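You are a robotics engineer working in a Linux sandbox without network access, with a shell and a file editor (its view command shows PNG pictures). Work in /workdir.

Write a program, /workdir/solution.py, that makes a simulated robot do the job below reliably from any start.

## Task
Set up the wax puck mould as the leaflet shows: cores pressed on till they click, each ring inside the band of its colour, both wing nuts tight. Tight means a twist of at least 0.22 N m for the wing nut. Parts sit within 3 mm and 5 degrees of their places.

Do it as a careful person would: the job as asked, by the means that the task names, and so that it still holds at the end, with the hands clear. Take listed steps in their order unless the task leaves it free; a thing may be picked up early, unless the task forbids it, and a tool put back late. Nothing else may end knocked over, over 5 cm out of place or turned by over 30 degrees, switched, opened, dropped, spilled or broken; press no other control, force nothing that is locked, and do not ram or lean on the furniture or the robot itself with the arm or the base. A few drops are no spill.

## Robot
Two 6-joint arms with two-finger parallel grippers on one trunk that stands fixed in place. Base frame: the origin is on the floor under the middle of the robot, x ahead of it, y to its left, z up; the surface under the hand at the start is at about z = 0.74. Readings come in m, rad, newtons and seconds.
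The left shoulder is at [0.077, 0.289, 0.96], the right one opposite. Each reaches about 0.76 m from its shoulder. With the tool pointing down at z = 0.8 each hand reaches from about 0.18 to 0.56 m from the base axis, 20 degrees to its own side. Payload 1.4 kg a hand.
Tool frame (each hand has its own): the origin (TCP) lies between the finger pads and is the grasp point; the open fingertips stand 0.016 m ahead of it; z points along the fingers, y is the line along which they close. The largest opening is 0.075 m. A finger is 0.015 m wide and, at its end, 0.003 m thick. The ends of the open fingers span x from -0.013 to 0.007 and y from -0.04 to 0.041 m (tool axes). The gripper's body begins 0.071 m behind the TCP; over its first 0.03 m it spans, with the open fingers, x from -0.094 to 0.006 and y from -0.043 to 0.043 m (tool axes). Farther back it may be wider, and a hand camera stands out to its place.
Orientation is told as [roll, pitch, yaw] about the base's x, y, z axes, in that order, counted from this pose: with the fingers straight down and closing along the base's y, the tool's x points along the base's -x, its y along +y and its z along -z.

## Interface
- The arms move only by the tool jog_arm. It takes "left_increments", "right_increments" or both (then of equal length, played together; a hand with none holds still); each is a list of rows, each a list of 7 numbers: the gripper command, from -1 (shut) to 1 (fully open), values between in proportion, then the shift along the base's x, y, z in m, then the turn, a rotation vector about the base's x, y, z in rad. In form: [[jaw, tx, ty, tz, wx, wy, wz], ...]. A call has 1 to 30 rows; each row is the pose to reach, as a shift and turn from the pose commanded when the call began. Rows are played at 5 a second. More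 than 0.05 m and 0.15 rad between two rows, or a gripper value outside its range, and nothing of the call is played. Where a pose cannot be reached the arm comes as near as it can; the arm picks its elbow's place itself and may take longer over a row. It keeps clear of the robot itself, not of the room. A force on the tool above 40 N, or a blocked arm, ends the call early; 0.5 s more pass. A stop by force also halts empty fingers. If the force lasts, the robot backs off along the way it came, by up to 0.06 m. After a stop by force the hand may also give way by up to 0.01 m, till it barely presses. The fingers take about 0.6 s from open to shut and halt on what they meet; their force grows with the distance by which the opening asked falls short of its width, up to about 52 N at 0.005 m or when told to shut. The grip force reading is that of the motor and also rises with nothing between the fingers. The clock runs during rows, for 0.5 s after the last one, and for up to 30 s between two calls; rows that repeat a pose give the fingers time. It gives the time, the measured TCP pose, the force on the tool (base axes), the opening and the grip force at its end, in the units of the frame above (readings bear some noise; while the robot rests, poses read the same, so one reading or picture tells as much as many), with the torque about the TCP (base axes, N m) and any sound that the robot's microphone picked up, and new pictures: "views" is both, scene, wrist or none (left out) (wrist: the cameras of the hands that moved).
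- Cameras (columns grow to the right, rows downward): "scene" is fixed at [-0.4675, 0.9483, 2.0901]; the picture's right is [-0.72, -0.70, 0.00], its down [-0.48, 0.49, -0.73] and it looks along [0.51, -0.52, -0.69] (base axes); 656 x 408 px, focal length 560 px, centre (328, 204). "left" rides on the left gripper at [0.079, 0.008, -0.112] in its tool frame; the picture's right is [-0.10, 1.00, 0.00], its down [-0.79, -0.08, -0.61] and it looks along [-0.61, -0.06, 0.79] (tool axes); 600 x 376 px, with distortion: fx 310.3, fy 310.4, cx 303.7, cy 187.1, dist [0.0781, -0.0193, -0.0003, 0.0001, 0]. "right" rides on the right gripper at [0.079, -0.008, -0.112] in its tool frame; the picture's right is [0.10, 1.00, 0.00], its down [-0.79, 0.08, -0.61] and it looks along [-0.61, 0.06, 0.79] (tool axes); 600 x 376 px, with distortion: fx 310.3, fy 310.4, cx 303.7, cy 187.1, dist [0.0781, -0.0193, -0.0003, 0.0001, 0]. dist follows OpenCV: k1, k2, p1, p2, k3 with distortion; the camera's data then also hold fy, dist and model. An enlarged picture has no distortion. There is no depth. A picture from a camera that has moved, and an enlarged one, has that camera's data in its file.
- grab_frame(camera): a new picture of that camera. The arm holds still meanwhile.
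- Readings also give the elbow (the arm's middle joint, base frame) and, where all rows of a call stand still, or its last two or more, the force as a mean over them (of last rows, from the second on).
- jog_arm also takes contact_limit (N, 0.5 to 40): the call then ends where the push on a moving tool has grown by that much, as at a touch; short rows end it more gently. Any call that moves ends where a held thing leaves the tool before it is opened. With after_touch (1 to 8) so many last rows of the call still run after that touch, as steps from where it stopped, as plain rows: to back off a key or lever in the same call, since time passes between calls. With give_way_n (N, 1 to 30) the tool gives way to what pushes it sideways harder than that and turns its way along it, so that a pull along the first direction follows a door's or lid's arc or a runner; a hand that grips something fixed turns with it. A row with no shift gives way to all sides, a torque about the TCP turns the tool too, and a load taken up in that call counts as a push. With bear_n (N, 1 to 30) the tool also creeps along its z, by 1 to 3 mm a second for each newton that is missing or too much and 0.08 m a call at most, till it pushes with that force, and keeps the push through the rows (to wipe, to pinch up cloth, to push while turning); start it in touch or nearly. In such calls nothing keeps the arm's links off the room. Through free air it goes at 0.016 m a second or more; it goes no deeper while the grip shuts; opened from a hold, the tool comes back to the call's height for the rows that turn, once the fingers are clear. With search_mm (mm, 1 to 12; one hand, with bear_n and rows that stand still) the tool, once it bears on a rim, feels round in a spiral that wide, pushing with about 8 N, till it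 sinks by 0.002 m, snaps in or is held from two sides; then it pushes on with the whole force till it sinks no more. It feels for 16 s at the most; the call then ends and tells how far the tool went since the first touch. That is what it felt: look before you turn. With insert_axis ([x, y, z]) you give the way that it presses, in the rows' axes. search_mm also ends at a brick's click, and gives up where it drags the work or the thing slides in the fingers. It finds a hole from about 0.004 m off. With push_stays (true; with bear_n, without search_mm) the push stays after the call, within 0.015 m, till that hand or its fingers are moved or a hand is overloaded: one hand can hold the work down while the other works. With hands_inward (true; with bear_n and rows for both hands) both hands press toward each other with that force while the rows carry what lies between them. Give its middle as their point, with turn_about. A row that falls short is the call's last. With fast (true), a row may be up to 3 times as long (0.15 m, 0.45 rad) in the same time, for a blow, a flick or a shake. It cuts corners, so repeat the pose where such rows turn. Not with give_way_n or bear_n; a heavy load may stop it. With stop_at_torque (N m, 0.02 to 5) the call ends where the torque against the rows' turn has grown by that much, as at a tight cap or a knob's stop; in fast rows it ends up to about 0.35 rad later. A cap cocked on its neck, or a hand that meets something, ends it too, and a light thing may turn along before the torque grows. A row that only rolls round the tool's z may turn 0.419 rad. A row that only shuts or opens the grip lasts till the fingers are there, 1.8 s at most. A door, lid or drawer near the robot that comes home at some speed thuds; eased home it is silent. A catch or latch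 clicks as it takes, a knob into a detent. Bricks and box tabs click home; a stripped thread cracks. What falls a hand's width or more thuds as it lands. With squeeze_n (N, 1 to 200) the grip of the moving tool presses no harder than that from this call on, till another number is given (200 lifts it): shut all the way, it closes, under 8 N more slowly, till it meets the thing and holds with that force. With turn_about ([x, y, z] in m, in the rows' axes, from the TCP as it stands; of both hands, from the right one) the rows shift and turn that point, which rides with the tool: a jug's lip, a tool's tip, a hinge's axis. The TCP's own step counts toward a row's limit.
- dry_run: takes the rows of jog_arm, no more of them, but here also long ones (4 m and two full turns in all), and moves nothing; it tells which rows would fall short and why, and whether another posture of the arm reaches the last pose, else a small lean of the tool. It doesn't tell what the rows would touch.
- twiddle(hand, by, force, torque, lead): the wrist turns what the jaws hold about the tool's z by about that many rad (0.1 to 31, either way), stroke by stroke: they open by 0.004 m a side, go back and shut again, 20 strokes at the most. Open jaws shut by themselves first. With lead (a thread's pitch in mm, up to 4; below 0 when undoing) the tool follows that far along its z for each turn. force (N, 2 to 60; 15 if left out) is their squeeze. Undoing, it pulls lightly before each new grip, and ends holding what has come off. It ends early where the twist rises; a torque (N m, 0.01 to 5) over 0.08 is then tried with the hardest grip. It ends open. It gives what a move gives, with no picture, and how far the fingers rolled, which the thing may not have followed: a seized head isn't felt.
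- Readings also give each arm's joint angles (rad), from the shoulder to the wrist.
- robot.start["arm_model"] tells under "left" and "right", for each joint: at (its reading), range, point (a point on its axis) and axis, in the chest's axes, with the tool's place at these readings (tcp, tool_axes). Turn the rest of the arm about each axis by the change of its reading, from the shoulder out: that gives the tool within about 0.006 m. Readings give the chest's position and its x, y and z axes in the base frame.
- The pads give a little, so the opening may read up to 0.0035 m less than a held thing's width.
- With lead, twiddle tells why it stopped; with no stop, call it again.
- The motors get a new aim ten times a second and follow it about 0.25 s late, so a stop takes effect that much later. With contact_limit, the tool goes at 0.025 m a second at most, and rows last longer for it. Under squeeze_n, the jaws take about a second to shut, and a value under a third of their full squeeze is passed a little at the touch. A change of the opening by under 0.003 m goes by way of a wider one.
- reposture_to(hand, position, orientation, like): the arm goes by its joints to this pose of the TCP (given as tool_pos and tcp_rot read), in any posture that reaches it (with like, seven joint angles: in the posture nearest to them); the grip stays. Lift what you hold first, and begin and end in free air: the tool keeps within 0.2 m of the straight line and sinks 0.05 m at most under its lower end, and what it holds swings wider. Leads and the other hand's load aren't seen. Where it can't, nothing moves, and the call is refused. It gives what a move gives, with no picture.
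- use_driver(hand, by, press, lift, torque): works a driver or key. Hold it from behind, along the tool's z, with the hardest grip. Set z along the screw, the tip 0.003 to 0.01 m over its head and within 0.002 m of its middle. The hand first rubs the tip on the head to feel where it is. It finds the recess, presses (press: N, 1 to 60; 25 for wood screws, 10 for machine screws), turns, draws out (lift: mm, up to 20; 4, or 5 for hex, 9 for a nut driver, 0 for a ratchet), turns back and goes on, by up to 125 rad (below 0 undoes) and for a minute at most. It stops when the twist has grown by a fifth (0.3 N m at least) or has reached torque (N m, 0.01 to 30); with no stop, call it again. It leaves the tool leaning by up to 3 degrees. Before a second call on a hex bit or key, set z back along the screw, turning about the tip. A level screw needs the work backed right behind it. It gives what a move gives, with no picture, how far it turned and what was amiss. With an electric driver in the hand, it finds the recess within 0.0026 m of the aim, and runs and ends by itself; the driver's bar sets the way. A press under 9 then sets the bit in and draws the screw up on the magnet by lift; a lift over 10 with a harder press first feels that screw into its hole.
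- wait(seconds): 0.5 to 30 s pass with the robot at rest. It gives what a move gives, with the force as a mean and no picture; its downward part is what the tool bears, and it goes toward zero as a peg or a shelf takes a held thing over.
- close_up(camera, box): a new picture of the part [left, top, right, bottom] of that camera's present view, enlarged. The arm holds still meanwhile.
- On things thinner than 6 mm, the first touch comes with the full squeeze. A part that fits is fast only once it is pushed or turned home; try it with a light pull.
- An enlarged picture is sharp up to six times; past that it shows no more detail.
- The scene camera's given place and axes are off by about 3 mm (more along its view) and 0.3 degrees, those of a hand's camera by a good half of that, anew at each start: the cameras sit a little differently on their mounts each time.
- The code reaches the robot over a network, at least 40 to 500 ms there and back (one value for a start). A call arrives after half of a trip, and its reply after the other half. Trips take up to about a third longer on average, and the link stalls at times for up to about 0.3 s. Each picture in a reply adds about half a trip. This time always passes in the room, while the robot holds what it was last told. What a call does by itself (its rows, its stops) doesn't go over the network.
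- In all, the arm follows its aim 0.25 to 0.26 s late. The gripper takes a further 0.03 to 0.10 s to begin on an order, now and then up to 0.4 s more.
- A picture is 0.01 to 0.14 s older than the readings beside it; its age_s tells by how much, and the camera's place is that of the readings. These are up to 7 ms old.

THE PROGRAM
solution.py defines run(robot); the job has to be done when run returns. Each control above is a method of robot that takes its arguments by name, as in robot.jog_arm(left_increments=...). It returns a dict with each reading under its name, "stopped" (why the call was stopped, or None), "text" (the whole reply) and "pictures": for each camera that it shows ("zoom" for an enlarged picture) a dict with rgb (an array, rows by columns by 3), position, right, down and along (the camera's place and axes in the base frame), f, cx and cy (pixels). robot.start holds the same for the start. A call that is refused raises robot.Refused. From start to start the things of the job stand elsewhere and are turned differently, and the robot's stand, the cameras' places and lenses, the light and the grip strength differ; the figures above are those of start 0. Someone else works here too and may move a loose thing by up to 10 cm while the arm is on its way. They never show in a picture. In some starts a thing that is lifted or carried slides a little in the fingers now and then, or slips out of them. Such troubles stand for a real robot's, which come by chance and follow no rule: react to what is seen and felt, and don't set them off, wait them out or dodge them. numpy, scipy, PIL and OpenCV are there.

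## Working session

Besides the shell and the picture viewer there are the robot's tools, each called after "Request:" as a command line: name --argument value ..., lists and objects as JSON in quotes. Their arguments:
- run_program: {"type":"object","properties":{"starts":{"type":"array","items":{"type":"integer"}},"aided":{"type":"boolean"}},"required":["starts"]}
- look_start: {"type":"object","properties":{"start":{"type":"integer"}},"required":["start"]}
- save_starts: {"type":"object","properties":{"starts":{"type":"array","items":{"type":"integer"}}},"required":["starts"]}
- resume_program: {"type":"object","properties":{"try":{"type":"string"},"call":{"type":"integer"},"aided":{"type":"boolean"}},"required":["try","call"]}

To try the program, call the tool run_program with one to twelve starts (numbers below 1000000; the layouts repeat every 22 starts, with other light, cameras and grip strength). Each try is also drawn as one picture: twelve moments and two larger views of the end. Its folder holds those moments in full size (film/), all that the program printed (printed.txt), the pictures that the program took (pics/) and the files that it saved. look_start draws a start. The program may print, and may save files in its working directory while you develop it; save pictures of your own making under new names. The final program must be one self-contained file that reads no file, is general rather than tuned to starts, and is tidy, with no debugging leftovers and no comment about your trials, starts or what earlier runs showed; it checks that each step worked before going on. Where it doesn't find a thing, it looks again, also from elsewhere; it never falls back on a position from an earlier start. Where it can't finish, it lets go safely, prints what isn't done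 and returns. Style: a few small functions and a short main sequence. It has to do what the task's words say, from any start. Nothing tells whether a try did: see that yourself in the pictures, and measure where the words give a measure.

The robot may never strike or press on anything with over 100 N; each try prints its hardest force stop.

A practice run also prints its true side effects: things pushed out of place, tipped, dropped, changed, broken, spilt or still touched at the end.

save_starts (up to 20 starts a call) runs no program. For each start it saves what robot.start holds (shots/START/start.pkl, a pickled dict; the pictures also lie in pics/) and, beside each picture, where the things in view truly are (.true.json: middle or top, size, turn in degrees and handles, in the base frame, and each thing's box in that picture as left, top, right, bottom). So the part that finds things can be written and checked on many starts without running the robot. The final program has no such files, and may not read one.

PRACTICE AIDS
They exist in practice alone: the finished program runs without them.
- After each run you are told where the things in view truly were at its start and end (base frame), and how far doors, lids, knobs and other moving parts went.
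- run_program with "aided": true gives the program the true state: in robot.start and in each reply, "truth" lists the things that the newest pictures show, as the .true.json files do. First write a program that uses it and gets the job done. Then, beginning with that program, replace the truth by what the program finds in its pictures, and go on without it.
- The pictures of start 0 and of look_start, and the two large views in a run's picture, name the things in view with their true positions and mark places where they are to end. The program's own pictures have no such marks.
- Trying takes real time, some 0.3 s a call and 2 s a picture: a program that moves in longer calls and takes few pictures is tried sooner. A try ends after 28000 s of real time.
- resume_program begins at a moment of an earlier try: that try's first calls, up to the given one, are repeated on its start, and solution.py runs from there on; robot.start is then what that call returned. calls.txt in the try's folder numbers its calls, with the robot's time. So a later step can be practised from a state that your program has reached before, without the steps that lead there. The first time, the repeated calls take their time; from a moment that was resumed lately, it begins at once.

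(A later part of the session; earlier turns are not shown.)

```bash
cd /workdir; cat src/a_geo.py src/c_parts.py src/e_plan.py
```

```text
"""Sets up the wax puck mould: discs, cores, rings, clamp plate, washers, wing nuts."""
from contextlib import suppress
from dataclasses import dataclass, replace
from functools import lru_cache
from itertools import product
from typing import Callable

import cv2
import numpy as np
from scipy.ndimage import gaussian_filter1d, maximum_filter
from scipy.optimize import least_squares, linear_sum_assignment
from scipy.spatial.transform import Rotation

MM = 0.001
TABLE = 0.74
X, Y, Z = np.eye(3)
inv, norm = np.linalg.inv, np.linalg.norm


class Failed(Exception):
    """A step did not work."""


# ---------------------------------------------------------------- poses (4 x 4, stackable)

def shift(v):
    v = np.asarray(v, float)
    pose = np.tile(np.eye(4), v.shape[:-1] + (1, 1))
    pose[..., :3, 3] = v
    return pose


def up(height):
    return shift(np.multiply.outer(height, Z))


def turn(axis, angle=1.0):
    v = np.asarray(angle, float)[..., None] * axis
    pose = shift(0 * v)
    pose[..., :3, :3] = Rotation.from_rotvec(v.reshape(-1, 3)).as_matrix().reshape(v.shape + (3,))
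    return pose


def place_of(pose):
    return pose[..., :3, 3]


def yaw_of(pose):
    return np.arctan2(pose[..., 1, 0], pose[..., 0, 0])


def tilt_of(pose):
    return np.arccos(np.clip(pose[..., 2, 2], -1, 1))


def carried(pose, points):
    return points @ pose[..., :3, :3].swapaxes(-1, -2) + pose[..., None, :3, 3]


def nudged(pose, step):
    """The pose shifted by step[:3] and turned about its own origin by step[3:]."""
    return shift(place_of(pose) + step[..., :3]) @ turn(step[..., 3:]) @ shift(-place_of(pose)) @ pose


def step_between(start, end):
    spin = Rotation.from_matrix(end[..., :3, :3] @ start[..., :3, :3].swapaxes(-1, -2))
    return np.concatenate([place_of(end) - place_of(start), spin.as_rotvec()], -1)


def median_pose(poses):
    return nudged(poses[0], np.median(step_between(poses[0], np.array(poses)), 0))


def levelled(pose):
    return shift(place_of(pose)) @ turn(Z, yaw_of(pose))


def rested(pose):
    """The pose, set level if it nearly is."""
    return levelled(pose) if tilt_of(pose) < .08 else pose


def wrapped(angle, period=2 * np.pi):
    return (angle + period / 2) % period - period / 2


def grid(*axes):
    return np.stack(np.meshgrid(*axes, indexing="ij"), -1).reshape(-1, len(axes))


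def spread(half, step):
    return np.arange(-int(half / step), int(half / step) + 1) * step


# ---------------------------------------------------------------- the arms' geometry

AXES = np.array([Z, Y, Y, Y, X, Z])
LINKS = np.array([[.02, 0, 0], [0, 0, .264], [.245, 0, .06], [0, 0, -.074], [0, 0, 0], [-.044, 0, -.1663]])
DOWN = turn(Y, np.pi)
JOINT_RANGES = np.array([[-2.5, -1.5, -2, -3, -1.5, -2.05], [2.5, 2.05, 1.45, -.035, 1.5, 2.05]])
STIFFNESS = np.array([80, 80, 80, 10, 10, 10])
ELBOW_MARGIN = .007                # the readings of a fully stretched arm are unsteady
BACKLASH = np.array([.0017, 0, 0, 0, .0004, .0004])


def shoulder(side):
    return np.array([.06, .3 * side, .96])


def tool_pose(side, joints):
    pose = shift(shoulder(side))
    for k in range(6):
        pose = pose @ turn(AXES[k], joints[..., k]) @ shift(LINKS[k])
    return pose @ DOWN


def joints_for(side, pose):
    """The joint angles for a tool pose, and how much farther the arm may still stretch."""
    flange = shift(-shoulder(side)) @ pose @ DOWN @ shift(-LINKS[5])
    wrist = place_of(flange)
    swing = np.arctan2(wrist[..., 1], wrist[..., 0])
    m = turn(Z, -swing) @ flange
    pitch = np.arctan2(m[..., 0, 2], m[..., 2, 2])
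    out = norm(wrist[..., :2], axis=-1) - LINKS[0, 0] - LINKS[3, 2] * np.sin(pitch)
    up = wrist[..., 2] - LINKS[3, 2] * np.cos(pitch)
    upper, fore, span = norm(LINKS[1]), norm(LINKS[2]), np.hypot(out, up)
    bend = np.arccos(np.clip((span ** 2 - upper ** 2 - fore ** 2) / (2 * upper * fore), -1, 1))
    lift = np.arctan2(out, up) - np.arctan2(fore * np.sin(bend), upper + fore * np.cos(bend))
    elbow = bend - np.arctan2(LINKS[2, 0], LINKS[2, 2])
    return np.stack([swing, lift, elbow, pitch - lift - elbow, -np.arcsin(np.clip(m[..., 1, 2], -1, 1)),
                     np.arctan2(m[..., 1, 0], m[..., 1, 1])], -1), upper + fore - span - ELBOW_MARGIN


# How far off the readings may be: arm mount, joint zeros, sag under gravity.
ERROR_SIZES = np.r_[[.008] * 3, .02, .02, .002, [.03] * 6, .03, .05, .12]


def true_tool_pose(side, joints, error):
    pitches = np.cumsum(joints[..., 1:4], -1)
    levers = np.sin(pitches + [0, 1.33, 0]) * [.42, .25, -.07]
    true = joints + error[6:12]
    true[..., 1:4] += error[12:15] * np.cumsum(levers[..., ::-1], -1)[..., ::-1]
    mount = shift(shoulder(side))
    return nudged(mount, error[:6]) @ inv(mount) @ tool_pose(side, true)


def hand_frame(yaw, lean):
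    """The tool's axes when it faces along yaw, fingertips leaning ahead, and closes level."""
    return turn(Z, yaw) @ turn(Y, -np.asarray(lean)) @ DOWN



# ---------------------------------------------------------------- the things
# A part's origin is the middle of its foot, the base's is the middle of its top.

BASE_TOP = TABLE + .014
PINS = {(.041, .04): "orange", (-.041, -.04): "orange", (.041, -.04): "teal", (-.041, .04): "teal"}
STUDS = [(.098, 0), (-.098, 0)]
DYES = {"orange": np.array([1, -.1, -.9]), "teal": np.array([-1, .5, .5])}
DARKER = -np.ones(3)


def lathed(eye, profile, at=(0, 0), count=64, creases=False):
    """The silhouette of a turned shape, given as (radius, height) corners in mm, and perhaps its near creases."""
    profile, eye = np.array(profile) * MM, eye - [*at, 0]
    around, edges = circle(1, 0, count)[:, :3] @ eye, []
    fronts = [(around - r0) * (z1 - z0) < (eye[2] - z0) * (r1 - r0) for (r0, z0), (r1, z1) in zip(profile, profile[1:])]
    for corner, before, after in zip(profile[1:], fronts, fronts[1:]):
        edges.append(circle(*corner, count, at)[(before != after) | (before & creases)])
    for (r0, z0), (r1, z1) in zip(profile, profile[1:]):
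        if z0 - z1 > 3 * MM:
            half = np.arccos(np.clip((r0 + (r1 - r0) * (eye[2] - z0) / (z1 - z0)) / norm(eye[:2]), -1, 1))
            for out in turn(Z, np.arctan2(eye[1], eye[0]) + np.array([-half, half]))[:, :3, 0]:
                edges.append(line(r0 * out + [*at, z0], r1 * out + [*at, z1], int((z0 - z1) / .0017)))
    return np.vstack(edges)


def band_edges(eye):
    return np.vstack([circle(radius, .0002, 48, at, sign * DYES[colour])
                      for at, colour in PINS.items() for radius, sign in ((.02845, -1), (.03293, 1))])


def disc_edges(eye):
    return np.vstack([circle(.01794, .009, inward=DARKER), circle(.01549, .009, inward=-DARKER),
                      lathed(eye, [(0, 9), (22.7, 9), (23.7, 8), (23.7, 1), (22.7, 0), (0, 0)])])


def core_edges(eye):
    return lathed(eye, [(0, 40), (6, 40), (6.5, 39.3), (7.5, 10), (7.5, .5), (7, 0), (0, 0)])


def ring_edges(eye):
    return lathed(eye, [(24.2, 9), (24.2, 30.2), (25, 31), (27.2, 31), (28, 30.2), (28, .8), (27.2, 0), (0, 0)])


def plate_edges(eye):
    corners = np.array([[.112, .07, .005], [-.112, .07, .005], [-.112, -.07, .005], [.112, -.07, .005]])
    return np.vstack([line(corners[k - 1], corners[k], 24, -DARKER) for k in range(4)]
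                     + [lathed(eye, [(30, .3), (17.37, .3), (17.37, 5), (30, 5)], at, 40) for at in PINS])


def washer_edges(eye):
    rim = lathed(eye, [(0, 5), (10.6, 5), (11, 4.6), (11, .4), (10.6, 0), (0, 0)], creases=True)
    hole = lathed(eye, [(9, 0), (5, 0), (4.6, .4), (4.6, 4.6), (5, 5), (9, 5)], count=40, creases=True)
    mouth = hole[:, :2] + eye[:2] / eye[2] * np.maximum(.0046 - hole[:, 2:3], 0)
    return np.vstack([rim, hole[norm(mouth, axis=1) < .00505]])


def wing_edges(eye, end):
    corners = np.insert([(8, 2.7), (15, 6.3), (18.8, 14.7), (19.1, 16.3), (18.5, 17.9), (17.2, 19), (15.5, 19.25),
                         (13.8, 18.5), (8, 12)], 1, 0, 1) * [end * MM, 0, MM]
    fronts = end * (np.cross(Y, np.diff(corners, axis=0)) * (eye - corners[1:])).sum(1) > 0
    return ([line(a + side * Y, b + side * Y, int(norm(b - a) / MM)) for a, b, front in zip(corners, corners[1:], fronts)
             for side in (.0016, -.0016) if front != (eye[1] / side > 1)]
            + [line(corner - MM * Y, corner + MM * Y, 8) for corner in corners[1:-1][fronts[1:] != fronts[:-1]]])


def nut_edges(eye):
    hub = lathed(eye, [(4.4, 8), (4.4, 10.7), (4.9, 11.2), (7.5, 11.2), (8, 10.7), (8, .5), (7.5, 0), (0, 0)])
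    return np.vstack([hub[abs(hub[:, 1]) > .002], *wing_edges(eye, 1), *wing_edges(eye, -1)])


def stud_edges(eye):
    """The top of a stud, with the origin in the middle of its end."""
    return np.vstack([circle(.00296, 0), lathed(eye, [(2.96, 0), (3.9, -1), (3.9, -11)], count=40)])


def finger_edges(eye):
    """The silhouette of the open fingers in their own hand's camera (tool frame)."""
    chains = ([(-51.3, 39.5, -38), (-30.8, 38.5, -12), (-11.8, 37.5, 9)], [(7, 37.6, 17.9), (7, 38.6, 17.9)],
              [(7, 39.9, 9), (7, 43.4, -12), (7, 48.9, -26), (7, 59.1, -50)])
    return np.vstack([line(*(np.array(ends) * [MM, side * MM, MM]), 10, -side * DARKER)
                      for side in (1, -1) for chain in chains for ends in zip(chain, chain[1:])])


@dataclass(eq=False)
class Kind:
    """A sort of thing."""
    name: str
    edges: Callable                # its outline as seen from a given point
    marks: list                    # circles (tint, radius, height, weight, middle) on which it shows or lacks a tint
    radius: float
    height: float
    width: float = 0               # between the pads
    tips: float = 0                # height of the fingertips over its foot
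    seat: float = 0                # height of its place over the base
    entry: float = 0               # height over that place at which it meets what guides it
    play: float = .5 * MM          # how far off it still slips on
    weight: float = 0
    squeeze: float = 40
    foot: float = TABLE
    oblong: bool = False
    topple: float = 2.1            # how far it may end tilted after a fall
    sure: float = .6               # the score of a sighting beyond doubt
    clear: float = .8              # the share of its outline that a close look should find
    bulk: list = None              # upright cylinders (x, y, radius, top) that enclose it

    @property
    def overlap(self):
        """How far the fingers go down beside it."""
        return max(self.height - self.tips, .012)

    def grasp(self, yaw, lean, short):
        """The tool's pose on the thing, with the lowest corner of the fingertips just behind its middle, or short of that."""
        behind = (np.clip(1.5 / np.tan(lean + 1e-6), 2, 7.5) * MM + short)[:, None]
        return turn(Z, yaw) @ shift(self.tips * Z - behind * X) @ hand_frame(0, lean) @ shift([-.0075, 0, -.016])

    def side_grasp(self, yaw, lean):
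        """The tool's pose on the thing when it lies on its side, with the fingertips' lowest corner past its axis."""
        corner = np.outer(np.sign(lean) * min(self.width / 2 - MM, .007), X) + max(.62 * self.height, .016) * Z
        from_corner = np.outer(.0075 * np.sign(lean) * np.clip(3 * np.cos(lean), -1, 1), X) - .016 * Z
        return turn(Z, yaw) @ shift(corner) @ hand_frame(0, lean) @ shift(from_corner)

    def floor(self, pose):
        """The height of its lowest point."""
        return pose[2, 3] + min(pose[2, 2], 0) * self.height - self.width / 2 * np.sin(tilt_of(pose))


def marks(tint, *circles, at=((0, 0),)):
    return [(tint, radius * MM, height * MM, weight, middle) for radius, height, weight in circles for middle in at]


def slab(top):
    return [(x, y, .05, top) for x in (-.077, 0, .077) for y in (-.037, .037)]


BASE = Kind("base", band_edges,
            [m for at, tint in PINS.items() for m in marks(tint, (30.7, 0, .4), (20, 0, -.2), (39, 0, -.2), at=[at])],
            .13, 0, foot=BASE_TOP, oblong=True,
            bulk=slab(0) + [(*at, .004, .019) for at in PINS] + [(*at, .008, .053) for at in STUDS])
DISC = Kind("disc", disc_edges, marks("brass", (21, 9, .5), (11, 9, .5), (33, 7, -.7)),
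            .024, .009, width=.047, tips=.0015, entry=.019, weight=1.3, foot=TABLE + .018)
CORE = Kind("core", core_edges, marks("light", (3, 40, .4), (3, 23, .4), (3, 8, .4), (30, 20, -1.2)),
            .0075, .04, width=.0145, tips=.014, seat=.009, entry=.01)
RINGS = {tint: Kind(f"{tint} ring", ring_edges, marks(tint, (26, 30, .5), (26, 8, .5), (48, 15, -1)),
                    .028, .031, width=.056, tips=.011, entry=.009, play=.001, squeeze=30) for tint in DYES}
PLATE = Kind("clamp plate", plate_edges,
             marks("light", (25, 5, .2), (11, 5, -.4), at=PINS) + marks("light", (10, 5, .2), at=grid([-.098, .098], [-.055, .055])),
             .13, .033, width=.024, tips=.011, seat=.031, entry=.022, play=.0018, weight=4, squeeze=200, oblong=True,
             topple=.45, sure=.3, clear=.3, bulk=slab(.005) + [(0, 0, .012, .033)])
WASHER = Kind("washer", washer_edges, marks("light", (2.5, 4, -.7), (11, 2, -.7), (21, 2, 1.4)) + marks("brass", (6, 10, -2)),
              .011, .005, width=.022, tips=.0005, seat=.036, entry=.017, squeeze=30, topple=.5, sure=.45, clear=.55)
NUT = Kind("wing nut", nut_edges,
           marks("brass", (6, 10, .6), (27, 10, -1)) + marks("brass", (1, 14, .3), at=[(-.014, 0), (.014, 0)])
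           + marks("brass", (1, 10, -.3), at=[(0, -.017), (0, .017)]),
           .019, .02, width=.016, tips=.002, seat=.0485, entry=.0045, oblong=True, topple=2.4, sure=.5, clear=.6)

# The leaflet's steps: each kind of part, and where on the base it goes.
SEATS = {DISC: list(PINS), CORE: list(PINS), **{RINGS[tint]: [at for at in PINS if PINS[at] == tint] for tint in DYES},
         PLATE: [(0, 0)], WASHER: STUDS, NUT: STUDS}


@dataclass(eq=False)
class Thing:
    kind: Kind
    pose: np.ndarray
    score: float = 0
    fallen: bool = False

    @property
    def middle(self):
        return place_of(self.pose @ up(self.kind.height / 2))

    @property
    def lying(self):
        return tilt_of(self.pose) > 1

    def bulk(self):
        shape = np.array(self.kind.bulk or [(0, 0, self.kind.radius, self.kind.height)])
        return np.c_[carried(self.pose, shape[:, [0, 1, 3]]), shape[:, 2]]


# ---------------------------------------------------------------- planning a move

LEANS = np.linspace(0, .98, 15)
SPINS = np.linspace(0, 2 * np.pi, 64, endpoint=False)
FIRST_TWIST = 8                    # steps of SPINS by which a nut is turned on before it is let go
TRUNK = grid([.117], spread(.4, .04), [.855], [.05])
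CAMERA = np.array([(x, y, z) for x, z in ((62, -125), (96, -99), (110, -117)) for y in range(-25, 26, 10)]) * MM
AWKWARD = 5


class Bench:
    """The arms, and what is known of the things on the table."""

    def __init__(self, robot):
        self.arms = [Arm(robot, "left"), Arm(robot, "right")]
        self.first_views = [View(robot.start["pictures"][arm.name]) for arm in self.arms]
        self.base = self.carrying = None
        self.loose, self.fitted, self.board = [], [], []
        self.slack = [*STUDS, STUDS[0]]             # the first nut is tried again once the second is tight

    def seat(self, kind, at):
        return self.base @ shift([*at, kind.seat])

    def free_seats(self, kind):
        return [at for at in SEATS[kind] if (kind, at) not in self.fitted]

    def open_steps(self):
        return [kind for kind in SEATS if self.free_seats(kind)]

    def cylinders(self, but, later=()):
        """Upright cylinders (x, y, top, radius) round all other things, with these later steps taken as done."""
        fitted = self.fitted + [(kind, at) for kind in later for at in SEATS[kind]]
        things = [Thing(BASE, self.base), *self.loose, *(Thing(kind, self.seat(kind, at)) for kind, at in fitted)]
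        return np.vstack([thing.bulk() for thing in things if thing is not but] + self.board)


@dataclass
class Plan:
    """How to move a thing: the tool's pose on it, and the thing's poses where it is taken and left."""
    cost: float
    arm: Arm = None
    thing: Thing = None
    grasp: np.ndarray = None
    width: float = None
    opening: float = None
    start: np.ndarray = None
    end: np.ndarray = None
    at: tuple = None               # its seat on the base; None if it is only put down

    @property
    def lean(self):
        return np.pi - tilt_of(self.grasp)


def finger_points(opening):
    """Points on the fingers and the gripper's body (tool frame)."""
    sections = (16, -7.5, 2.5), (2, -18, 4), (-12, -31, 6), (-26, -42, 11), (-38, -51, 16), (-50, -94, 21), (-71, -94, 21)
    return np.vstack([grid(np.linspace(back, 7.5, 5), side * (opening / 2 / MM + np.array([0, thick])), [z])
                      for z, back, thick in sections for side in (1, -1)]) * MM


def clearance(points, cylinders):
    """The least distance of each set of points from upright cylinders."""
    xs, ys, zs = np.moveaxis(points, -1, 0).astype(np.float32, order="C")
    return np.min([np.maximum(np.sqrt((xs - x) ** 2 + (ys - y) ** 2) - radius, zs - top).min(-1)
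                   for x, y, top, radius in np.float32(cylinders)], 0)


def hindrance(arm, tools, middle, cylinders):
    """What speaks against these tool poses for taking a thing: it would be hidden, or the like has been tried."""
    eyes = place_of(tools @ arm.mount)[:, None]
    hidden = clearance(middle + np.linspace(.1, 1, 16)[:, None] * (eyes - middle), cylinders) < .004
    likeness = [np.exp(-((tools - other) ** 2).sum(1) @ [3, 3, 3, 2000]) for other in arm.tried]
    return (AWKWARD + 1) * hidden + 2 * sum(likeness)


def efforts(arm, kind, poses, grasps, opening, cylinders, taking=False):
    """How awkward each grasp (rows) is on a thing in each of these poses (columns); infinite out of reach."""
    tools, floor = poses @ grasps[:, None], kind.floor(poses[0])
    joints, slack = joints_for(arm.side, tools)
    likely = (slack > -.04) & (abs(joints[..., 5]) < 2.2) & (tools[..., 2, 2] < -.5) & (abs(tools[..., 2, 1]) < .5)
    cost, tools = np.full(likely.shape, np.inf), tools[likely]
    if likely.any():
        leeway = np.minimum(arm.leeway(tools), arm.leeway(up(.03) @ tools))
        apart = norm(cylinders[:, :2] - poses[0, :2, 3], axis=1)
        beside = [*cylinders[(apart > .005) & (apart < .17) & (cylinders[:, 2] > floor + .006)], *TRUNK]
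        fingers, camera = carried(tools, finger_points(opening)), carried(tools, CAMERA)
        room = np.min([clearance(fingers, beside), clearance(camera, [*cylinders, *TRUNK]),
                       camera[..., 2].min(1) - TABLE, fingers[:, -40:, 2].min(1) - TABLE], 0)
        cost[likely] = (np.where(leeway > .003, 2 * np.exp(-leeway / .012), np.inf) + abs(joints[likely, 4:]) @ [.4, .15]
                        + 8 * np.exp(-np.maximum(room, -.008) / .004) + 5 * abs(tools[:, 2, 1])
                        + 2 * np.maximum(floor - fingers[..., 2].min(1), 0) / MM)
        if taking:
            cost[likely] += hindrance(arm, tools, Thing(kind, poses[0]).middle, beside)
    return cost


def holds(thing, seating):
    """Sets of grasps on a thing: the tool's poses on it, its width, the opening, how far each is askew, its drawback."""
    kind, tilt = thing.kind, tilt_of(thing.pose)
    if tilt > .5 and not seating:
        yaws, width = (np.pi / 2 + spread(.31, .15), .037) if kind is NUT else ([0], kind.width)
        leans = np.outer([1, -1], np.r_[LEANS[9:], 1.25, 1.57, 1.9, 2.2]).ravel()
        yaw, lean, rise = grid(yaws, leans, [0] if kind is NUT else [-.012, -.006, 0, .008]).T
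        yield up(rise) @ kind.side_grasp(yaw, lean), width, width + .01, 0 * lean, 100 * abs(rise)
    square = SPINS[:32] if kind is PLATE else [0], kind.width + .014
    for yaws, opening in [square] * int(tilt < 1.2) + [([-1, -.7, -.35, .35, .7, 1], .05)] * int(kind is NUT and tilt < .2):
        ways = grid(yaws, LEANS, [0, .009] if kind.height > .03 else [0], [0, 1])
        yaw, lean, rise, short = ways[(ways[:, 3] == 0) | (ways[:, 1] > .7) & (kind is not PLATE)].T
        askew = yaw * (kind is NUT)                 # a nut that is gripped askew turns square in the jaws
        drawback = lean + 2 * lean ** 4 + 100 * rise + 3 * short + 1.5 * np.sqrt(abs(askew))
        yield up(rise) @ kind.grasp(yaw, lean, .2 * kind.width * short), kind.width, opening, askew, drawback


def plans(arm, thing, cylinders, goal, at):
    """Ways for an arm to take a thing to its seat, or to a spot on the table."""
    kind = thing.kind
    starts = rested(thing.pose) @ turn(Z, SPINS[::32 if kind.oblong else 1])
    ends = goal @ turn(Z, SPINS[::32 if kind is PLATE or kind.oblong and tilt_of(goal) > 1 else 1])
    for grasps, width, opening, askew, drawback in holds(thing, at):
        taking = efforts(arm, kind, starts, grasps, opening, cylinders, taking=True)
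        if np.isfinite(taking.min()):
            leaving = efforts(arm, kind, ends, turn(Z, -askew) @ grasps, width + .012, cylinders)
            if kind is NUT and at:
                leaving = np.maximum(leaving, np.roll(leaving, FIRST_TWIST, 1))
            total = taking.min(1) + leaving.min(1) + drawback
            k = total.argmin()
            yield Plan(total[k], arm, thing, grasps[k], width, opening, starts[taking[k].argmin()], ends[leaving[k].argmin()], at)


def cheapest(options):
    return min(options, key=lambda plan: plan.cost, default=Plan(np.inf))


def best_plan(bench, thing, cylinders, goal, at=None, extra=0):
    plan = cheapest(plan for arm in bench.arms if extra < np.inf for plan in plans(arm, thing, cylinders, goal, at))
    return replace(plan, cost=plan.cost + extra)


def free_spots(bench, thing):
    """Poses on the open table for a thing, the handiest for both arms first."""
    spots = grid(np.arange(.27, .55, .03), spread(.5, .03), [TABLE])
    poses = (shift(spots)[:, None] @ turn(Z, SPINS[:32:8 if thing.kind is PLATE else 32])).reshape(-1, 4, 4)
    shape = Thing(thing.kind, np.eye(4)).bulk()
    room = clearance(carried(poses, shape[:, :3] * [1, 1, 0]), bench.cylinders(thing)) - shape[0, 3]
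    return sorted(poses[room > .035], key=lambda pose: norm(place_of(pose)[:2] - [.33, 0]))


def detours(bench, thing, at):
    """First legs of ways to a seat by way of the table, each with the cost of the whole way."""
    kind, cylinders, spots = thing.kind, bench.cylinders(thing), free_spots(bench, thing)
    for spot in spots[::len(spots) // 20 + 1] if thing.lying else spots[:36:3]:
        onward = 2 + best_plan(bench, Thing(kind, spot), cylinders, bench.seat(kind, at), at).cost
        yield best_plan(bench, thing, cylinders, spot, extra=onward)
        for yaw in SPINS[::16] if thing.lying else []:          # it may first be laid where it is easy to stand up
            laid = spot @ up(kind.width / 2) @ turn(Z, yaw) @ turn(X, np.pi / 2) @ up(-kind.height / 2)
            standing_up = best_plan(bench, Thing(kind, laid), cylinders, spot, extra=2 + onward).cost
            yield best_plan(bench, thing, cylinders, laid, extra=standing_up)


def next_move(bench, kind):
    """Plans the next move for this kind of part: that of a fallen one, or else the hardest."""
    things, seats = [thing for thing in bench.loose if thing.kind is kind], bench.free_seats(kind)
    if not things:
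        raise Failed(f"no loose {kind.name} is in sight")
    direct = [[best_plan(bench, thing, bench.cylinders(thing), bench.seat(kind, at), at) for at in seats] for thing in things]
    pairs = zip(*linear_sum_assignment([[min(plan.cost, 999) for plan in row] for row in direct]))
    row, column = max(pairs, key=lambda pair: (things[pair[0]].fallen, direct[pair[0]][pair[1]].cost))
    plan = direct[row][column]
    return plan if plan.cost < AWKWARD else cheapest([plan, *detours(bench, things[row], seats[column])])


def shut_in(bench, thing):
    """Whether a thing would be awkward to take once the steps before its own are done."""
    later = list(SEATS)[:list(SEATS).index(thing.kind)]
    now, then = (best_plan(bench, thing, bench.cylinders(thing, steps), thing.pose).cost for steps in ((), later))
    return then > now + AWKWARD
```

```bash
cd /workdir; cat src/b_view.py src/c_sight.py src/f_find.py
```

```text
# ---------------------------------------------------------------- seeing

class View:
    """A picture with its lens and the camera's pose."""

    def __init__(self, picture):
        self.rgb = picture["rgb"].astype(np.float32)
        self.focal = np.array([picture["f"], picture.get("fy", picture["f"])])
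        self.centre = np.array([picture["cx"], picture["cy"]]) - 0.5
        self.lens = picture.get("dist", [0] * 5)
        axes = np.array([picture["right"], picture["down"], picture["along"]]).T
        self.pose = shift(picture["position"]) @ turn(Rotation.from_matrix(axes).as_rotvec())
        self.size = np.array(self.rgb.shape[1::-1])

    def pixels(self, points):
        local = (points - place_of(self.pose)) @ self.pose[:3, :3]
        flat = np.clip(local[..., :2] / np.maximum(local[..., 2:], 1e-4), -9, 9)
        r2 = np.minimum(flat[..., :1] ** 2 + flat[..., 1:] ** 2, 2)
        k1, k2, p1, p2, k3 = self.lens
        slant = np.array([p2, p1])
        bent = flat * (1 + r2 * (k1 + r2 * (k2 + r2 * k3)) + 2 * (flat @ slant)[..., None]) + r2 * slant
        return bent * self.focal + self.centre

    def shows(self, points):
        return (abs(self.pixels(points) / self.size - .5) < .5).all(-1)

    def pixel_size(self, point):
        return max((point - place_of(self.pose)) @ self.pose[:3, 2], .02) / self.focal[0]


def sample(image, pixels, outside=np.nan):
    flat = pixels.reshape(-1, 2).astype(np.float32)
    block = np.resize(flat, (len(flat) // 1024 + 1, 1024, 2))
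    values = cv2.remap(image, block, None, cv2.INTER_LINEAR, borderValue=(outside,) * 4)
    return values.reshape((-1,) + image.shape[2:])[:len(flat)].reshape(pixels.shape[:-1] + image.shape[2:])


# An outline has a row for each edge point: place, direction, and the change of colour across it (0 if unknown).

def circle(radius, height, count=40, at=(0, 0), inward=(0, 0, 0)):
    angle = np.linspace(0, 2 * np.pi, count, endpoint=False)
    out = np.c_[np.cos(angle), np.sin(angle), 0 * angle]
    return np.c_[out * radius + [*at, height], np.cross(Z, out), np.tile(inward, (count, 1))]


def line(start, end, count, leftward=(0, 0, 0)):
    along = np.subtract(end, start)
    points = start + along * (np.arange(count)[:, None] + .5) / count
    return np.c_[points, np.tile(along / norm(along), (count, 1)), np.tile(leftward, (count, 1))]


def drawn(view, pose, outline):
    """Where an outline falls in the picture, and the normals to it there."""
    at = view.pixels(carried(pose, outline[:, :3]))
    along = view.pixels(carried(pose, outline[:, :3] + 1e-4 * outline[:, 3:6])) - at
    return at, along[..., ::-1] * [1, -1] / (lengths(along)[..., None] + 1e-12)


def lengths(vectors):
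    return np.sqrt(vectors ** 2 @ np.ones(vectors.shape[-1]))


def edge_strength(slope, colour):
    known = lengths(colour)
    signed = np.maximum((slope * colour) @ np.ones(3), 0) / np.maximum(known, 1e-6)
    return np.nan_to_num(np.where(known > 0, signed, lengths(slope)))


@lru_cache(4)
def gradients(view, blur):
    soft = cv2.GaussianBlur(view.rgb, (0, 0), blur)
    return [cv2.Sobel(soft, -1, *way, scale=2.5 * blur / 8) for way in ((1, 0), (0, 1))]


def edge_scores(view, poses, outline, blur, contrast=12):
    """For each pose, how much of the outline lies on edges of the picture, from 0 to 1."""
    at, normal = drawn(view, poses, outline)
    across, down = (sample(gradient, at, 0) for gradient in gradients(view, round(blur, 1)))
    strength = edge_strength(across * normal[..., :1] + down * normal[..., 1:], outline[:, 6:])
    askew = lengths(across * normal[..., 1:] - down * normal[..., :1])
    strength = np.maximum(strength - askew, 0)
    return (strength / (strength + contrast)).mean(-1)


def nearest_edges(view, pose, outline, reach):
    """For each point of the outline, the distance (pixels) to the likeliest edge and that edge's weight."""
    at, normal = drawn(view, pose, outline)
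    offsets = spread(reach + 4, .5)
    profile = sample(view.rgb, at[:, None] + offsets[:, None] * normal[:, None])
    strength = edge_strength(gaussian_filter1d(profile, 2, axis=1, order=1) * 7, outline[:, None, 6:])
    before, middle, after = strength[:, 4:-6], strength[:, 5:-5], strength[:, 6:-4]
    weight = (middle > before) * (middle >= after) * (before * after > 0) * middle ** 2 / (middle ** 2 + 15 ** 2)
    best = np.arange(len(at)), (weight * middle ** .3 * np.exp(-(offsets[5:-5] / reach) ** 2)).argmax(1)
    fine = (after - before)[best] / np.maximum((2 * middle - before - after)[best], 1e-6) / 4
    return offsets[5:-5][best[1]] + np.clip(fine, -1, 1), weight[best]


def fit_pose(view, pose, outline, doubt, reach, expected=None):
    """Pulls an outline onto the picture's edges: the pose, the share that lies on edges, the information matrix."""
    expected = pose if expected is None else expected
    prior = np.diag(1 / np.square(doubt))
    for reach in np.geomspace(max(reach / view.pixel_size(place_of(pose)), 2), 1.5, 6):
        offsets, weight = nearest_edges(view, pose, outline, reach)
        at, normal = drawn(view, pose, outline)
        slopes = ((drawn(view, nudged(pose, 1e-5 * np.eye(6)), outline)[0] - at) * normal).sum(-1).T / 1e-5
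        step, drift = np.zeros(6), step_between(expected, pose)
        for scale in np.geomspace(reach, reach / 3, 5):
            trust = weight / (1 + ((offsets - slopes @ step) / scale) ** 2) ** 2 / scale ** 2
            information = slopes.T @ (slopes * trust[:, None])
            step = np.linalg.solve(information + prior, slopes.T @ (trust * offsets) - prior @ drift)
        pose = nudged(pose, step)
    return pose, np.mean((abs(offsets - slopes @ step) < 1) * (weight > .2)), information


def outline_of(edges, view, pose):
    return edges(place_of(inv(pose) @ view.pose))


def locate(view, guesses, edges, doubt):
    """Searches around a pose, or around several, for a thing's edges, then fits them; returns what fit_pose does."""
    guesses, doubt = guesses.reshape(-1, 4, 4), np.array(doubt)
    sight, size = place_of(guesses[0] - view.pose), view.pixel_size(place_of(guesses[0]))
    single = len(guesses) == 1
    step = max(doubt[0] / (5 if single else 2.5), 1.5 * size, .4 * MM)
    cells = grid(spread(2.5 * doubt[0], step), spread(2.5 * doubt[0], step), spread(2 * doubt[2], 1.9 * doubt[2]))
    steps = cells @ np.vstack([view.pose[:3, :2].T if doubt[0] <= doubt[2] else [X, Y], sight / norm(sight)])
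    found = []
    for guess, spin in product(guesses, turn(Z, spread(min(2 * doubt[5], np.pi / 2) * single, .08))):
        poses = shift(steps) @ guess @ spin
        scores = edge_scores(view, poses, outline_of(edges, view, guess @ spin)[::2], max(step / size / 1.5, 1))
        scores -= .004 * ((steps / doubt[:3]) ** 2).sum(1)
        found.append((scores.max(), poses[scores.argmax()], guess))
    best = sorted(found, key=lambda row: -row[0])[:len(guesses) // 25 + 1]
    fits = [fit_pose(view, pose, outline_of(edges, view, pose), doubt, 2 * step, guess) for _, pose, guess in best]
    return max(fits, key=lambda fit: fit[1])


@lru_cache(16)
def tints(view):
    """Maps of how brassy, orange, teal and light the picture is, with its colour cast taken out."""
    soft = cv2.GaussianBlur(view.rgb, (0, 0), 1) + 5
    hue, saturation, value = cv2.split(cv2.cvtColor(soft / np.median(soft[::4, ::4], (0, 1)), cv2.COLOR_RGB2HSV))

    def near(middle, width, least):
        return np.exp(-np.square(((hue - middle) / width) ** 2)) * np.clip((saturation - least) / .15, 0, 1)
    return {"brass": near(45, 11, .35), "orange": near(19, 13, .2), "teal": near(180, 25, .15), "light": np.log(value)}


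def likely_places(view, kind, foot):
    """The poses at a given height at which the picture's colours best suit a kind of thing, with their scores."""
    cell = 2 * MM if kind.radius < .1 else 4 * MM
    table = grid(np.arange(.16, .84, .02), spread(.76, .02), [foot])
    table = table[view.shows(table)]
    if not len(table):
        return []
    xs, ys = (np.arange(low - .02, high + .02, cell) for low, high in zip(table.min(0)[:2], table.max(0)))
    cells = grid(xs, ys, [foot]).reshape(len(xs), len(ys), 3)
    maps = tints(view)
    layers = {(tint, height): sample(maps[tint], view.pixels(cells + height * Z), 0)
              for tint, _, height, _, _ in kind.marks}
    yaws = np.arange(0, np.pi, 2 * cell / kind.radius) if kind.oblong else [0]
    scores = np.zeros((len(yaws), len(xs), len(ys)), np.float32)
    for score, yaw in zip(scores, yaws):
        for tint, radius, height, weight, at in kind.marks:
            for step in np.rint(carried(turn(Z, yaw), circle(radius, 0, 12, at)[:, :3]) / cell).astype(int):
                score += weight / 12 * np.roll(layers[tint, height], -step[:2], (0, 1))
    best = scores.max(0) * view.shows(cells + kind.height / 2 * Z)
    peaks = np.argwhere((best > .4) & (best == maximum_filter(best, int(.03 / cell))))
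    peaks = sorted(map(tuple, peaks), key=lambda peak: -best[peak])[:2 if kind.radius > .1 else 8]
    return [(best[peak], shift(cells[peak]) @ turn(Z, yaws[scores[(...,) + peak].argmax()])) for peak in peaks]


def scored(view, kind, tint, pose, share):
    return Thing(kind, pose, min(tint, 1) * share * edge_scores(view, pose, outline_of(kind.edges, view, pose), 1))


def sightings(view, kind, feet, doubt):
    """What may be things of a kind in a picture, standing at one of these heights, scored by colours and edges."""
    found = [scored(view, kind, tint, *locate(view, guess, kind.edges, doubt)[:2])
             for foot in feet for tint, guess in likely_places(view, kind, foot)]
    return likeliest(found, lambda point: view.pixels(point) * view.pixel_size(found[0].middle))


def unsteady(pose):
    return abs(np.sin(2 * tilt_of(pose))) > .25


def weighed(kind, pose, share, _):
    """A fit's pose and share, less something if the thing neither stands nor lies flat, or sinks into the table."""
    sunk = max(TABLE - .004 - kind.floor(pose), 0)
    return pose, (share - .1 * unsteady(pose) - 10 * sunk) * (tilt_of(pose) < kind.topple + .1)


def tumbled(view, kind, pose):
    """Locates a thing near a pose, however it may be tilted; returns what weighed does."""
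    middle, step = up(kind.height / 2), .0045 / max(kind.radius, kind.height / 2)
    tilts = grid(spread(kind.topple, step), spread(kind.topple, step), [0])
    spins = turn(tilts[norm(tilts, axis=1) < kind.topple])[:, None] @ turn(Z, spread(kind.oblong, 1) * 1.3 * step)
    guesses, fits = levelled(pose @ middle) @ spins @ inv(middle), []
    for some in unsteady(guesses), ~unsteady(guesses):
        rough = locate(view, guesses[some], kind.edges, doubt(6, 12, .15, .15))[0]
        for farther in np.outer(spread(.09, .02), place_of(rough @ middle - view.pose)):
            fits.append(weighed(kind, *locate(view, shift(farther) @ rough, kind.edges, doubt(1, 3, .1, .039))))
    return max(fits, key=lambda fit: fit[1])


def fallen_sightings(view, kind, known):
    """What may be things of a kind, other than the known ones, that lie anyhow and on anything."""
    def new(point):
        apart = [norm(view.pixels(point) - view.pixels(thing.middle)) * view.pixel_size(point) for thing in known]
        return min(apart, default=1) > .015 and norm(abs(point[:2]) - shoulder(1)[:2]) < .7

    blob = replace(kind, marks=[(tint, radius, 0, weight, at) for tint, radius, _, weight, at in kind.marks])
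    for level in {.009, max(kind.seat, .009)}:
        for tint, middle in likely_places(view, blob, BASE_TOP + level):
            if new(place_of(middle)):
                thing = scored(view, kind, tint + .15, *tumbled(view, kind, middle @ up(-kind.height / 2)))
                if new(thing.middle):
                    yield Thing(kind, rested(thing.pose), .65 * thing.score, True)


def likeliest(things, where=lambda point: point[:2]):
    """The convincing sightings, best first, with one left of those that lie together."""
    kept = []
    for thing in sorted(things, key=lambda thing: -thing.score):
        if all(norm(where(thing.middle) - where(other.middle)) > max(thing.kind.radius, .02) for other in kept):
            kept.append(thing)
    return [thing for thing in kept if thing.score > (.12 if thing.kind.radius > .1 else .2 if thing.fallen else .25)]


# ---------------------------------------------------------------- finding things

def doubt(across, upward, tilt, yaw):
    """How far a pose may be off, given in mm and rad."""
    return [across * MM, across * MM, upward * MM, tilt, tilt, yaw]


def overviews(bench, attempt):
    """Enlarged pictures that cover the table, taken from a little elsewhere at each attempt."""
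    views = []
    for arm in bench.arms:
        for x, lean in (.49, .25), (.42, .12), (.33, .03), (.21, 0):
            arm.opening = WIDE_OPEN
            arm.travel(shift([x, (.3 - .08 * np.sin(2 * attempt)) * arm.side, 1.01]) @ hand_frame(0, lean))
            views += [arm.look(box) for box in ([0, 0, 310, 194], [290, 0, 600, 194])]
        arm.park()
    return views


def find_base(views, kind=BASE):
    """The base's pose, in a list that is empty if it is not found; it may also be told by the plate on it."""
    found = [thing for view in views for thing in sightings(view, kind, [BASE_TOP + kind.seat], doubt(12, 12, .06, .06))]
    return [levelled(up(BASE_TOP - thing.pose[2, 3]) @ thing.pose) for thing in likeliest(found)[:1]]


def viewpoints(arm, base):
    """Tool poses within reach from which the hand's camera sees the base from all sides."""
    for yaw, lean, distance in (0, .55, .24), (-.6, .4, .33), (-1.2, 0, .22), (0, -.15, .3), (.6, .1, .2), (1.2, .3, .3):
        steps = np.arange(25)
        eyes = place_of(arm.mount) + np.outer(distance + .003 * steps, [-.42, 0, .91])
        poses = shift(place_of(base)) @ hand_frame(arm.bearing(base) + yaw * .95 ** steps, lean + .03 * steps) @ shift(-eyes)
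        poses[:, 2, 3] = np.maximum(poses[:, 2, 3], TRAVEL_HEIGHT)
        yield poses[np.argmax(arm.leeway(poses) > .006)]


def camera_mount(arm, view):
    """The camera's pose on the tool, from where it sees the open fingers."""
    fingers = locate(view, view.pose @ inv(arm.mounts_read[0]), finger_edges, doubt(2, 2, .002, .002))[0]
    return inv(fingers) @ view.pose


def calibrate(arm, base, slack):
    """Fits an arm's errors to views of the base, whose pose may be off by slack; returns the base's pose."""
    def misfit(values):
        joints, seen, weights = map(np.array, zip(*sights))
        error, step = np.split(values * sizes, [-6])
        poses = true_tool_pose(arm.side, joints, error) @ arm.mount @ seen
        return np.r_[(step_between(nudged(base, step), poses)[:, None] @ weights).ravel(), values]

    sizes = np.r_[ERROR_SIZES, slack, slack, 0, 0, 0, 2 * slack]
    values, step, sights, mounts = 0 * sizes, np.zeros(6), [], []
    for pose in viewpoints(arm, base):
        arm.travel(pose)
        view = arm.look()
        seen = locate(view, nudged(base, step), band_edges, doubt(13, 13, .05, .05))[0]
        seen, share, information = locate(view, seen, band_edges, doubt(2, 4, .03, .03))
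        mounts.append(camera_mount(arm, view))
        arm.mount = median_pose(mounts)
        if share > .55:
            covariance = inv(information) + np.diag(np.square(doubt(.5, .5, .001, .001)))
            sights.append((arm.joints + arm.lash, inv(view.pose) @ seen, np.linalg.cholesky(inv(covariance))))
            values = least_squares(misfit, values).x
            arm.error, step = np.split(values * sizes, [-6])
        debug('cal', round(share, 2), sights and round(norm(misfit(values)), 1))
    debug(arm.error * 1000, step * 1000, step_between(arm.mount, np.array(mounts)) * 1000)
    arm.park()
    if len(sights) < 4 or norm(misfit(values)) > 15:
        arm.error = 0 * ERROR_SIZES
        raise Failed(f"the {arm.name} hand's views of the base don't agree")
    return nudged(base, step)


def get_bearings(bench, attempt):
    """Finds the base and calibrates both arms on it."""
    found = (not attempt and find_base(bench.first_views)) or find_base(overviews(bench, attempt))
    if not found:
        raise Failed("the base is not in sight")
    near, far = sorted(bench.arms, key=lambda arm: -arm.side * found[0][1, 3])
    bench.base = calibrate(far, calibrate(near, found[0], .05), 0)


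def find_parts(bench, views, kind, mishap):
    """The loose parts of a kind; after a mishap they may have fallen anywhere."""
    wanted, feet = len(bench.free_seats(kind)), {kind.foot, TABLE if mishap else kind.foot}
    found = likeliest(thing for view in views for thing in sightings(view, kind, feet, doubt(2, 5, .01, .07))
                      if (abs(place_of(inv(bench.base) @ thing.pose))[:2] > [.115, .076]).any())
    known = [thing for thing in found if thing.score > kind.sure]
    if mishap and kind is bench.open_steps()[0] and len(known) < wanted:
        known += [Thing(kind, bench.seat(kind, at)) for at in SEATS[kind] if (kind, at) in bench.fitted]
        found = likeliest(found + [thing for view in views for thing in fallen_sightings(view, kind, known)])
    debug(kind.name, [(round(t.score, 2), place_of(t.pose).round(3).tolist(), *[round(tilt_of(t.pose), 2)] * t.fallen) for t in found[:6]])
    return found[:wanted]


def take_stock(bench, attempt):
    """Looks over the table for all that is left to fit, and after a mishap for the base too."""
    views = overviews(bench, attempt)
    for base in find_base(views, BASE if bench.free_seats(PLATE) else PLATE) if attempt else []:
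        if norm(place_of(base - bench.base)) < .12:
            bench.base = base @ turn(Z, np.pi * (base[:3, 0] @ bench.base[:3, 0] < 0))
    bench.loose = [thing for kind in bench.open_steps() for thing in find_parts(bench, views, kind, attempt > 0)]
    bench.board = bench.board or [[*place_of(thing.pose), .045] for thing in bench.loose if thing.kind is DISC]


def see(arm, kind, pose, unsure, edges=None, loose=False):
    """A close look at a thing near a pose: where it is. A loose one is also sought at other tilts."""
    edges, unsure = edges or kind.edges, [*unsure[:5], unsure[5] if kind.oblong else .03]
    view = arm.look_at(place_of(pose @ up(kind.height / 2)), 1.15 * max(kind.radius, kind.height / 2) + 3 * unsure[0])
    rough = locate(view, pose, edges, unsure)[0]
    seen, share, _ = fit = locate(view, rough, edges, np.minimum(unsure, doubt(1, 1, .02, .05)))
    if loose and (share < kind.clear or tilt_of(pose) > .08):
        other, better = tumbled(view, kind, pose)
        if better > max(weighed(kind, *fit)[1] + .03, kind.sure):
            seen, share = other, better
    debug_fit(arm, kind.name, view, pose, seen, share, edges)
    if share < .3:
        raise Failed(f"the {kind.name} is not where it was")
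    return seen if kind.oblong else seen @ turn(Z, -yaw_of(inv(pose) @ seen))


def see_held(plan, held):
    """Where a thing sits in the hand, given where it was last."""
    def edges(eye):
        outline = kind.edges(eye)
        x, y, z = carried(held, outline[:, :3]).T
        return outline[(abs(y) < plan.width / 2 - .0012) | (x > .009) | (z > .018) | (kind is PLATE)]

    arm, kind = plan.arm, plan.thing.kind
    return inv(arm.pose) @ see(arm, kind, arm.pose @ held, doubt(2.5, 2.5, .04, .3 if kind is NUT else .05), edges)


def mould_edges(fitted, eye):
    """The edges that tell where the base is: those of the plate once it is on, till then of the bands and rings."""
    def edges(kind, at):
        seat = np.array([*at, kind.seat])
        return kind.edges(eye - seat) + np.r_[seat, np.zeros(6)]

    if (PLATE, (0, 0)) in fitted:
        return edges(PLATE, (0, 0))
    outline = np.vstack([band_edges(eye)] + [edges(kind, at) for kind, at in fitted if kind in RINGS.values()])
    sight = eye - outline[:, :3]
    rays = outline[:, None, :3] + np.linspace(.003, .04, 12)[:, None] * (sight / sight[:, 2:])[:, None]
    parts = [(*at, kind.seat + kind.height, kind.radius) for kind, at in fitted]
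    return outline[clearance(rays, parts) > -MM] if parts else outline


def see_mould(bench, arm):
    """Brings the base's pose up to date, as this arm sees it from here."""
    def edges(eye):
        outline = mould_edges(bench.fitted, eye)
        return outline[view.shows(carried(bench.base, outline[:, :3])) | (np.arange(len(outline)) % 20 == 0)]

    view = arm.look()
    seen, share, _ = locate(view, bench.base, edges, doubt(3, 2, .005, .01))
    if share < .45:
        rough = locate(view, bench.base, edges, doubt(8, 2, .005, .06))[0]
        seen, share, _ = locate(view, rough, edges, doubt(3, 2, .005, .01))
    debug_fit(arm, 'mould', view, bench.base, seen, share, edges)
    if share < .35:
        raise Failed("the base is not where it was")
    bench.base = seen


def see_stud(bench, arm, at):
    """How far the top of a stud is from where the plate suggests (base's axes)."""
    top = guess = bench.base @ shift([*at, .053])
    view, across = arm.look_at(place_of(top) - .007 * Z, .02), 1.2
    for edges, below, least in [(washer_edges, .017, .35), (stud_edges, 0, .55)][(WASHER, at) not in bench.fitted:]:
        seen, share, _ = locate(view, guess @ up(-below), edges, doubt(across, .2, .001, .001))
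        debug_fit(arm, 'stud', view, guess @ up(-below), seen, share, edges)
        if share > least:
            guess, across = seen @ up(below), .5
    return place_of(inv(top) @ guess)
```

```bash
cd /workdir/dev; cat tw.sh seg.sh mk.sh e21.py; sh tw.sh 035_start55 | cut -c1-220 | tail -70
```

```text
cd /workdir/runs; for r in $1*; do echo == $r; grep -E "TIGHTEN|turned|key" $r/debug.txt | awk '/TIGHTEN/{if(s)print s; s=$0; on=1; next} !on{next} /key/{k=" |K"$4" h"$NF; n=0; next} /turned/{ if($4>.11||n>0){ if(n==0) s=s k; s=s" "$3":"$4; n++} } END{print s}' | sed 's/0\././g' | cut -c1-${2:-600}; done
# seg.sh run from to : debug lines between call numbers
awk -v a=$2 -v b=$3 '{ if (match($0,/#[0-9]+/)) n=substr($0,RSTART+1,RLENGTH-1)+0 } n>=a && n<=b' /workdir/runs/$1/debug.txt | sed 's/; the commanded pose is now the measured one//' | cut -c1-${4:-190}
cd /workdir; cat src/[a-y]_*.py src/z_dev.py ${1:+dev/$1.py} > solution.py
import os
N=int(os.getcwd().split('start')[-1])
def drop_test(robot):
    b=Bench(robot); free_hands(b); get_bearings(b,0); take_stock(b,0); rng=np.random.default_rng(N)
    _lp=likely_places
    def lp(view,kind,foot): return [r for r in _lp(view,kind,foot) if kind.name!='wing nut' or min(norm(np.array(b.board)[:,:2]-r[1][:2,3],axis=1))>.07]
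    globals()['likely_places']=lp
    for kind in NUT,NUT:
        try:
            t=[t for t in b.loose if t.kind is kind and not t.fallen][0]; spots=free_spots(b,t)[:80]
            for _ in range(20):
                p=best_plan(b,t,b.cylinders(t),spots[rng.integers(len(spots))])
                if p.cost<5 and p.arm.leeway(up(.03)@p.end@p.grasp@turn(X,1.))>.02: break
            b.arms[p.arm.side>0].park(); approach(p); held=pick(b,p)
            T=up(.03)@p.end@inv(held); p.arm.travel(T); p.arm.go(T@turn(X,1.),pace=.03); p.arm.grip(.04); b.carrying=None; p.arm.go(up(.08)@T@turn(X,1.),pace=.03)
            t.pose=p.end; t.fallen=True
        except Failed as e: print('drop',e); b.carrying=None
    for a in b.arms: a.tried=[]
    for attempt in range(1,5):
        try:
            free_hands(b); views=overviews(b,attempt); kind=NUT; b.open_steps=lambda:[kind]
            b.loose=[t for t in b.loose if t.kind is not kind]+find_parts(b,views,kind,True)
            for _ in range(9):
                for t in b.loose: t.fallen=tilt_of(t.pose)>.1 or t.score<.5
                if not any(t.fallen for t in b.loose if t.kind is kind): break
                p=next_move(b,kind); p.thing and setattr(p.thing,'score',1)
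                if p.arm: debug('plan leans',[round(np.degrees(np.arcsin(-(T@p.grasp)[2,0]))) for T in (p.start,p.end)],'tilts',round(tilt_of(p.start),2),round(tilt_of(p.end),2))
                if p.at: b.arms[p.arm.side>0].park(); approach(p); continue
                move(b,p); debug('now tilt',round(tilt_of(p.thing.pose),2))
            free_hands(b); return print('recovered')
        except Failed as e: print('Setback:',e)
if N<22: go=drop_test
== 035_start55
TIGHTEN (.098, 0) left #592
TIGHTEN (.098, 0) left #783
TIGHTEN (.098, 0) left #967 |K.66 h-.7 -1.12:.15 -1.18:.04 -1.87:.03
TIGHTEN (.098, 0) left #1146 |K.65 h.1 -1.67:.24 -1.68:.49
TIGHTEN (-.098, 0) right #1159 |K.61 h7.0 -1.87:.13 |K.61 h-.6 -1.01:.22 -1.1:-.0 -1.91:-.0 |K.38 h-1.5 1.7:.24 1.67:.53
TIGHTEN (.098, 0) left #1301 |K.64 h-.7 -1.6:.22 -1.61:.57
```

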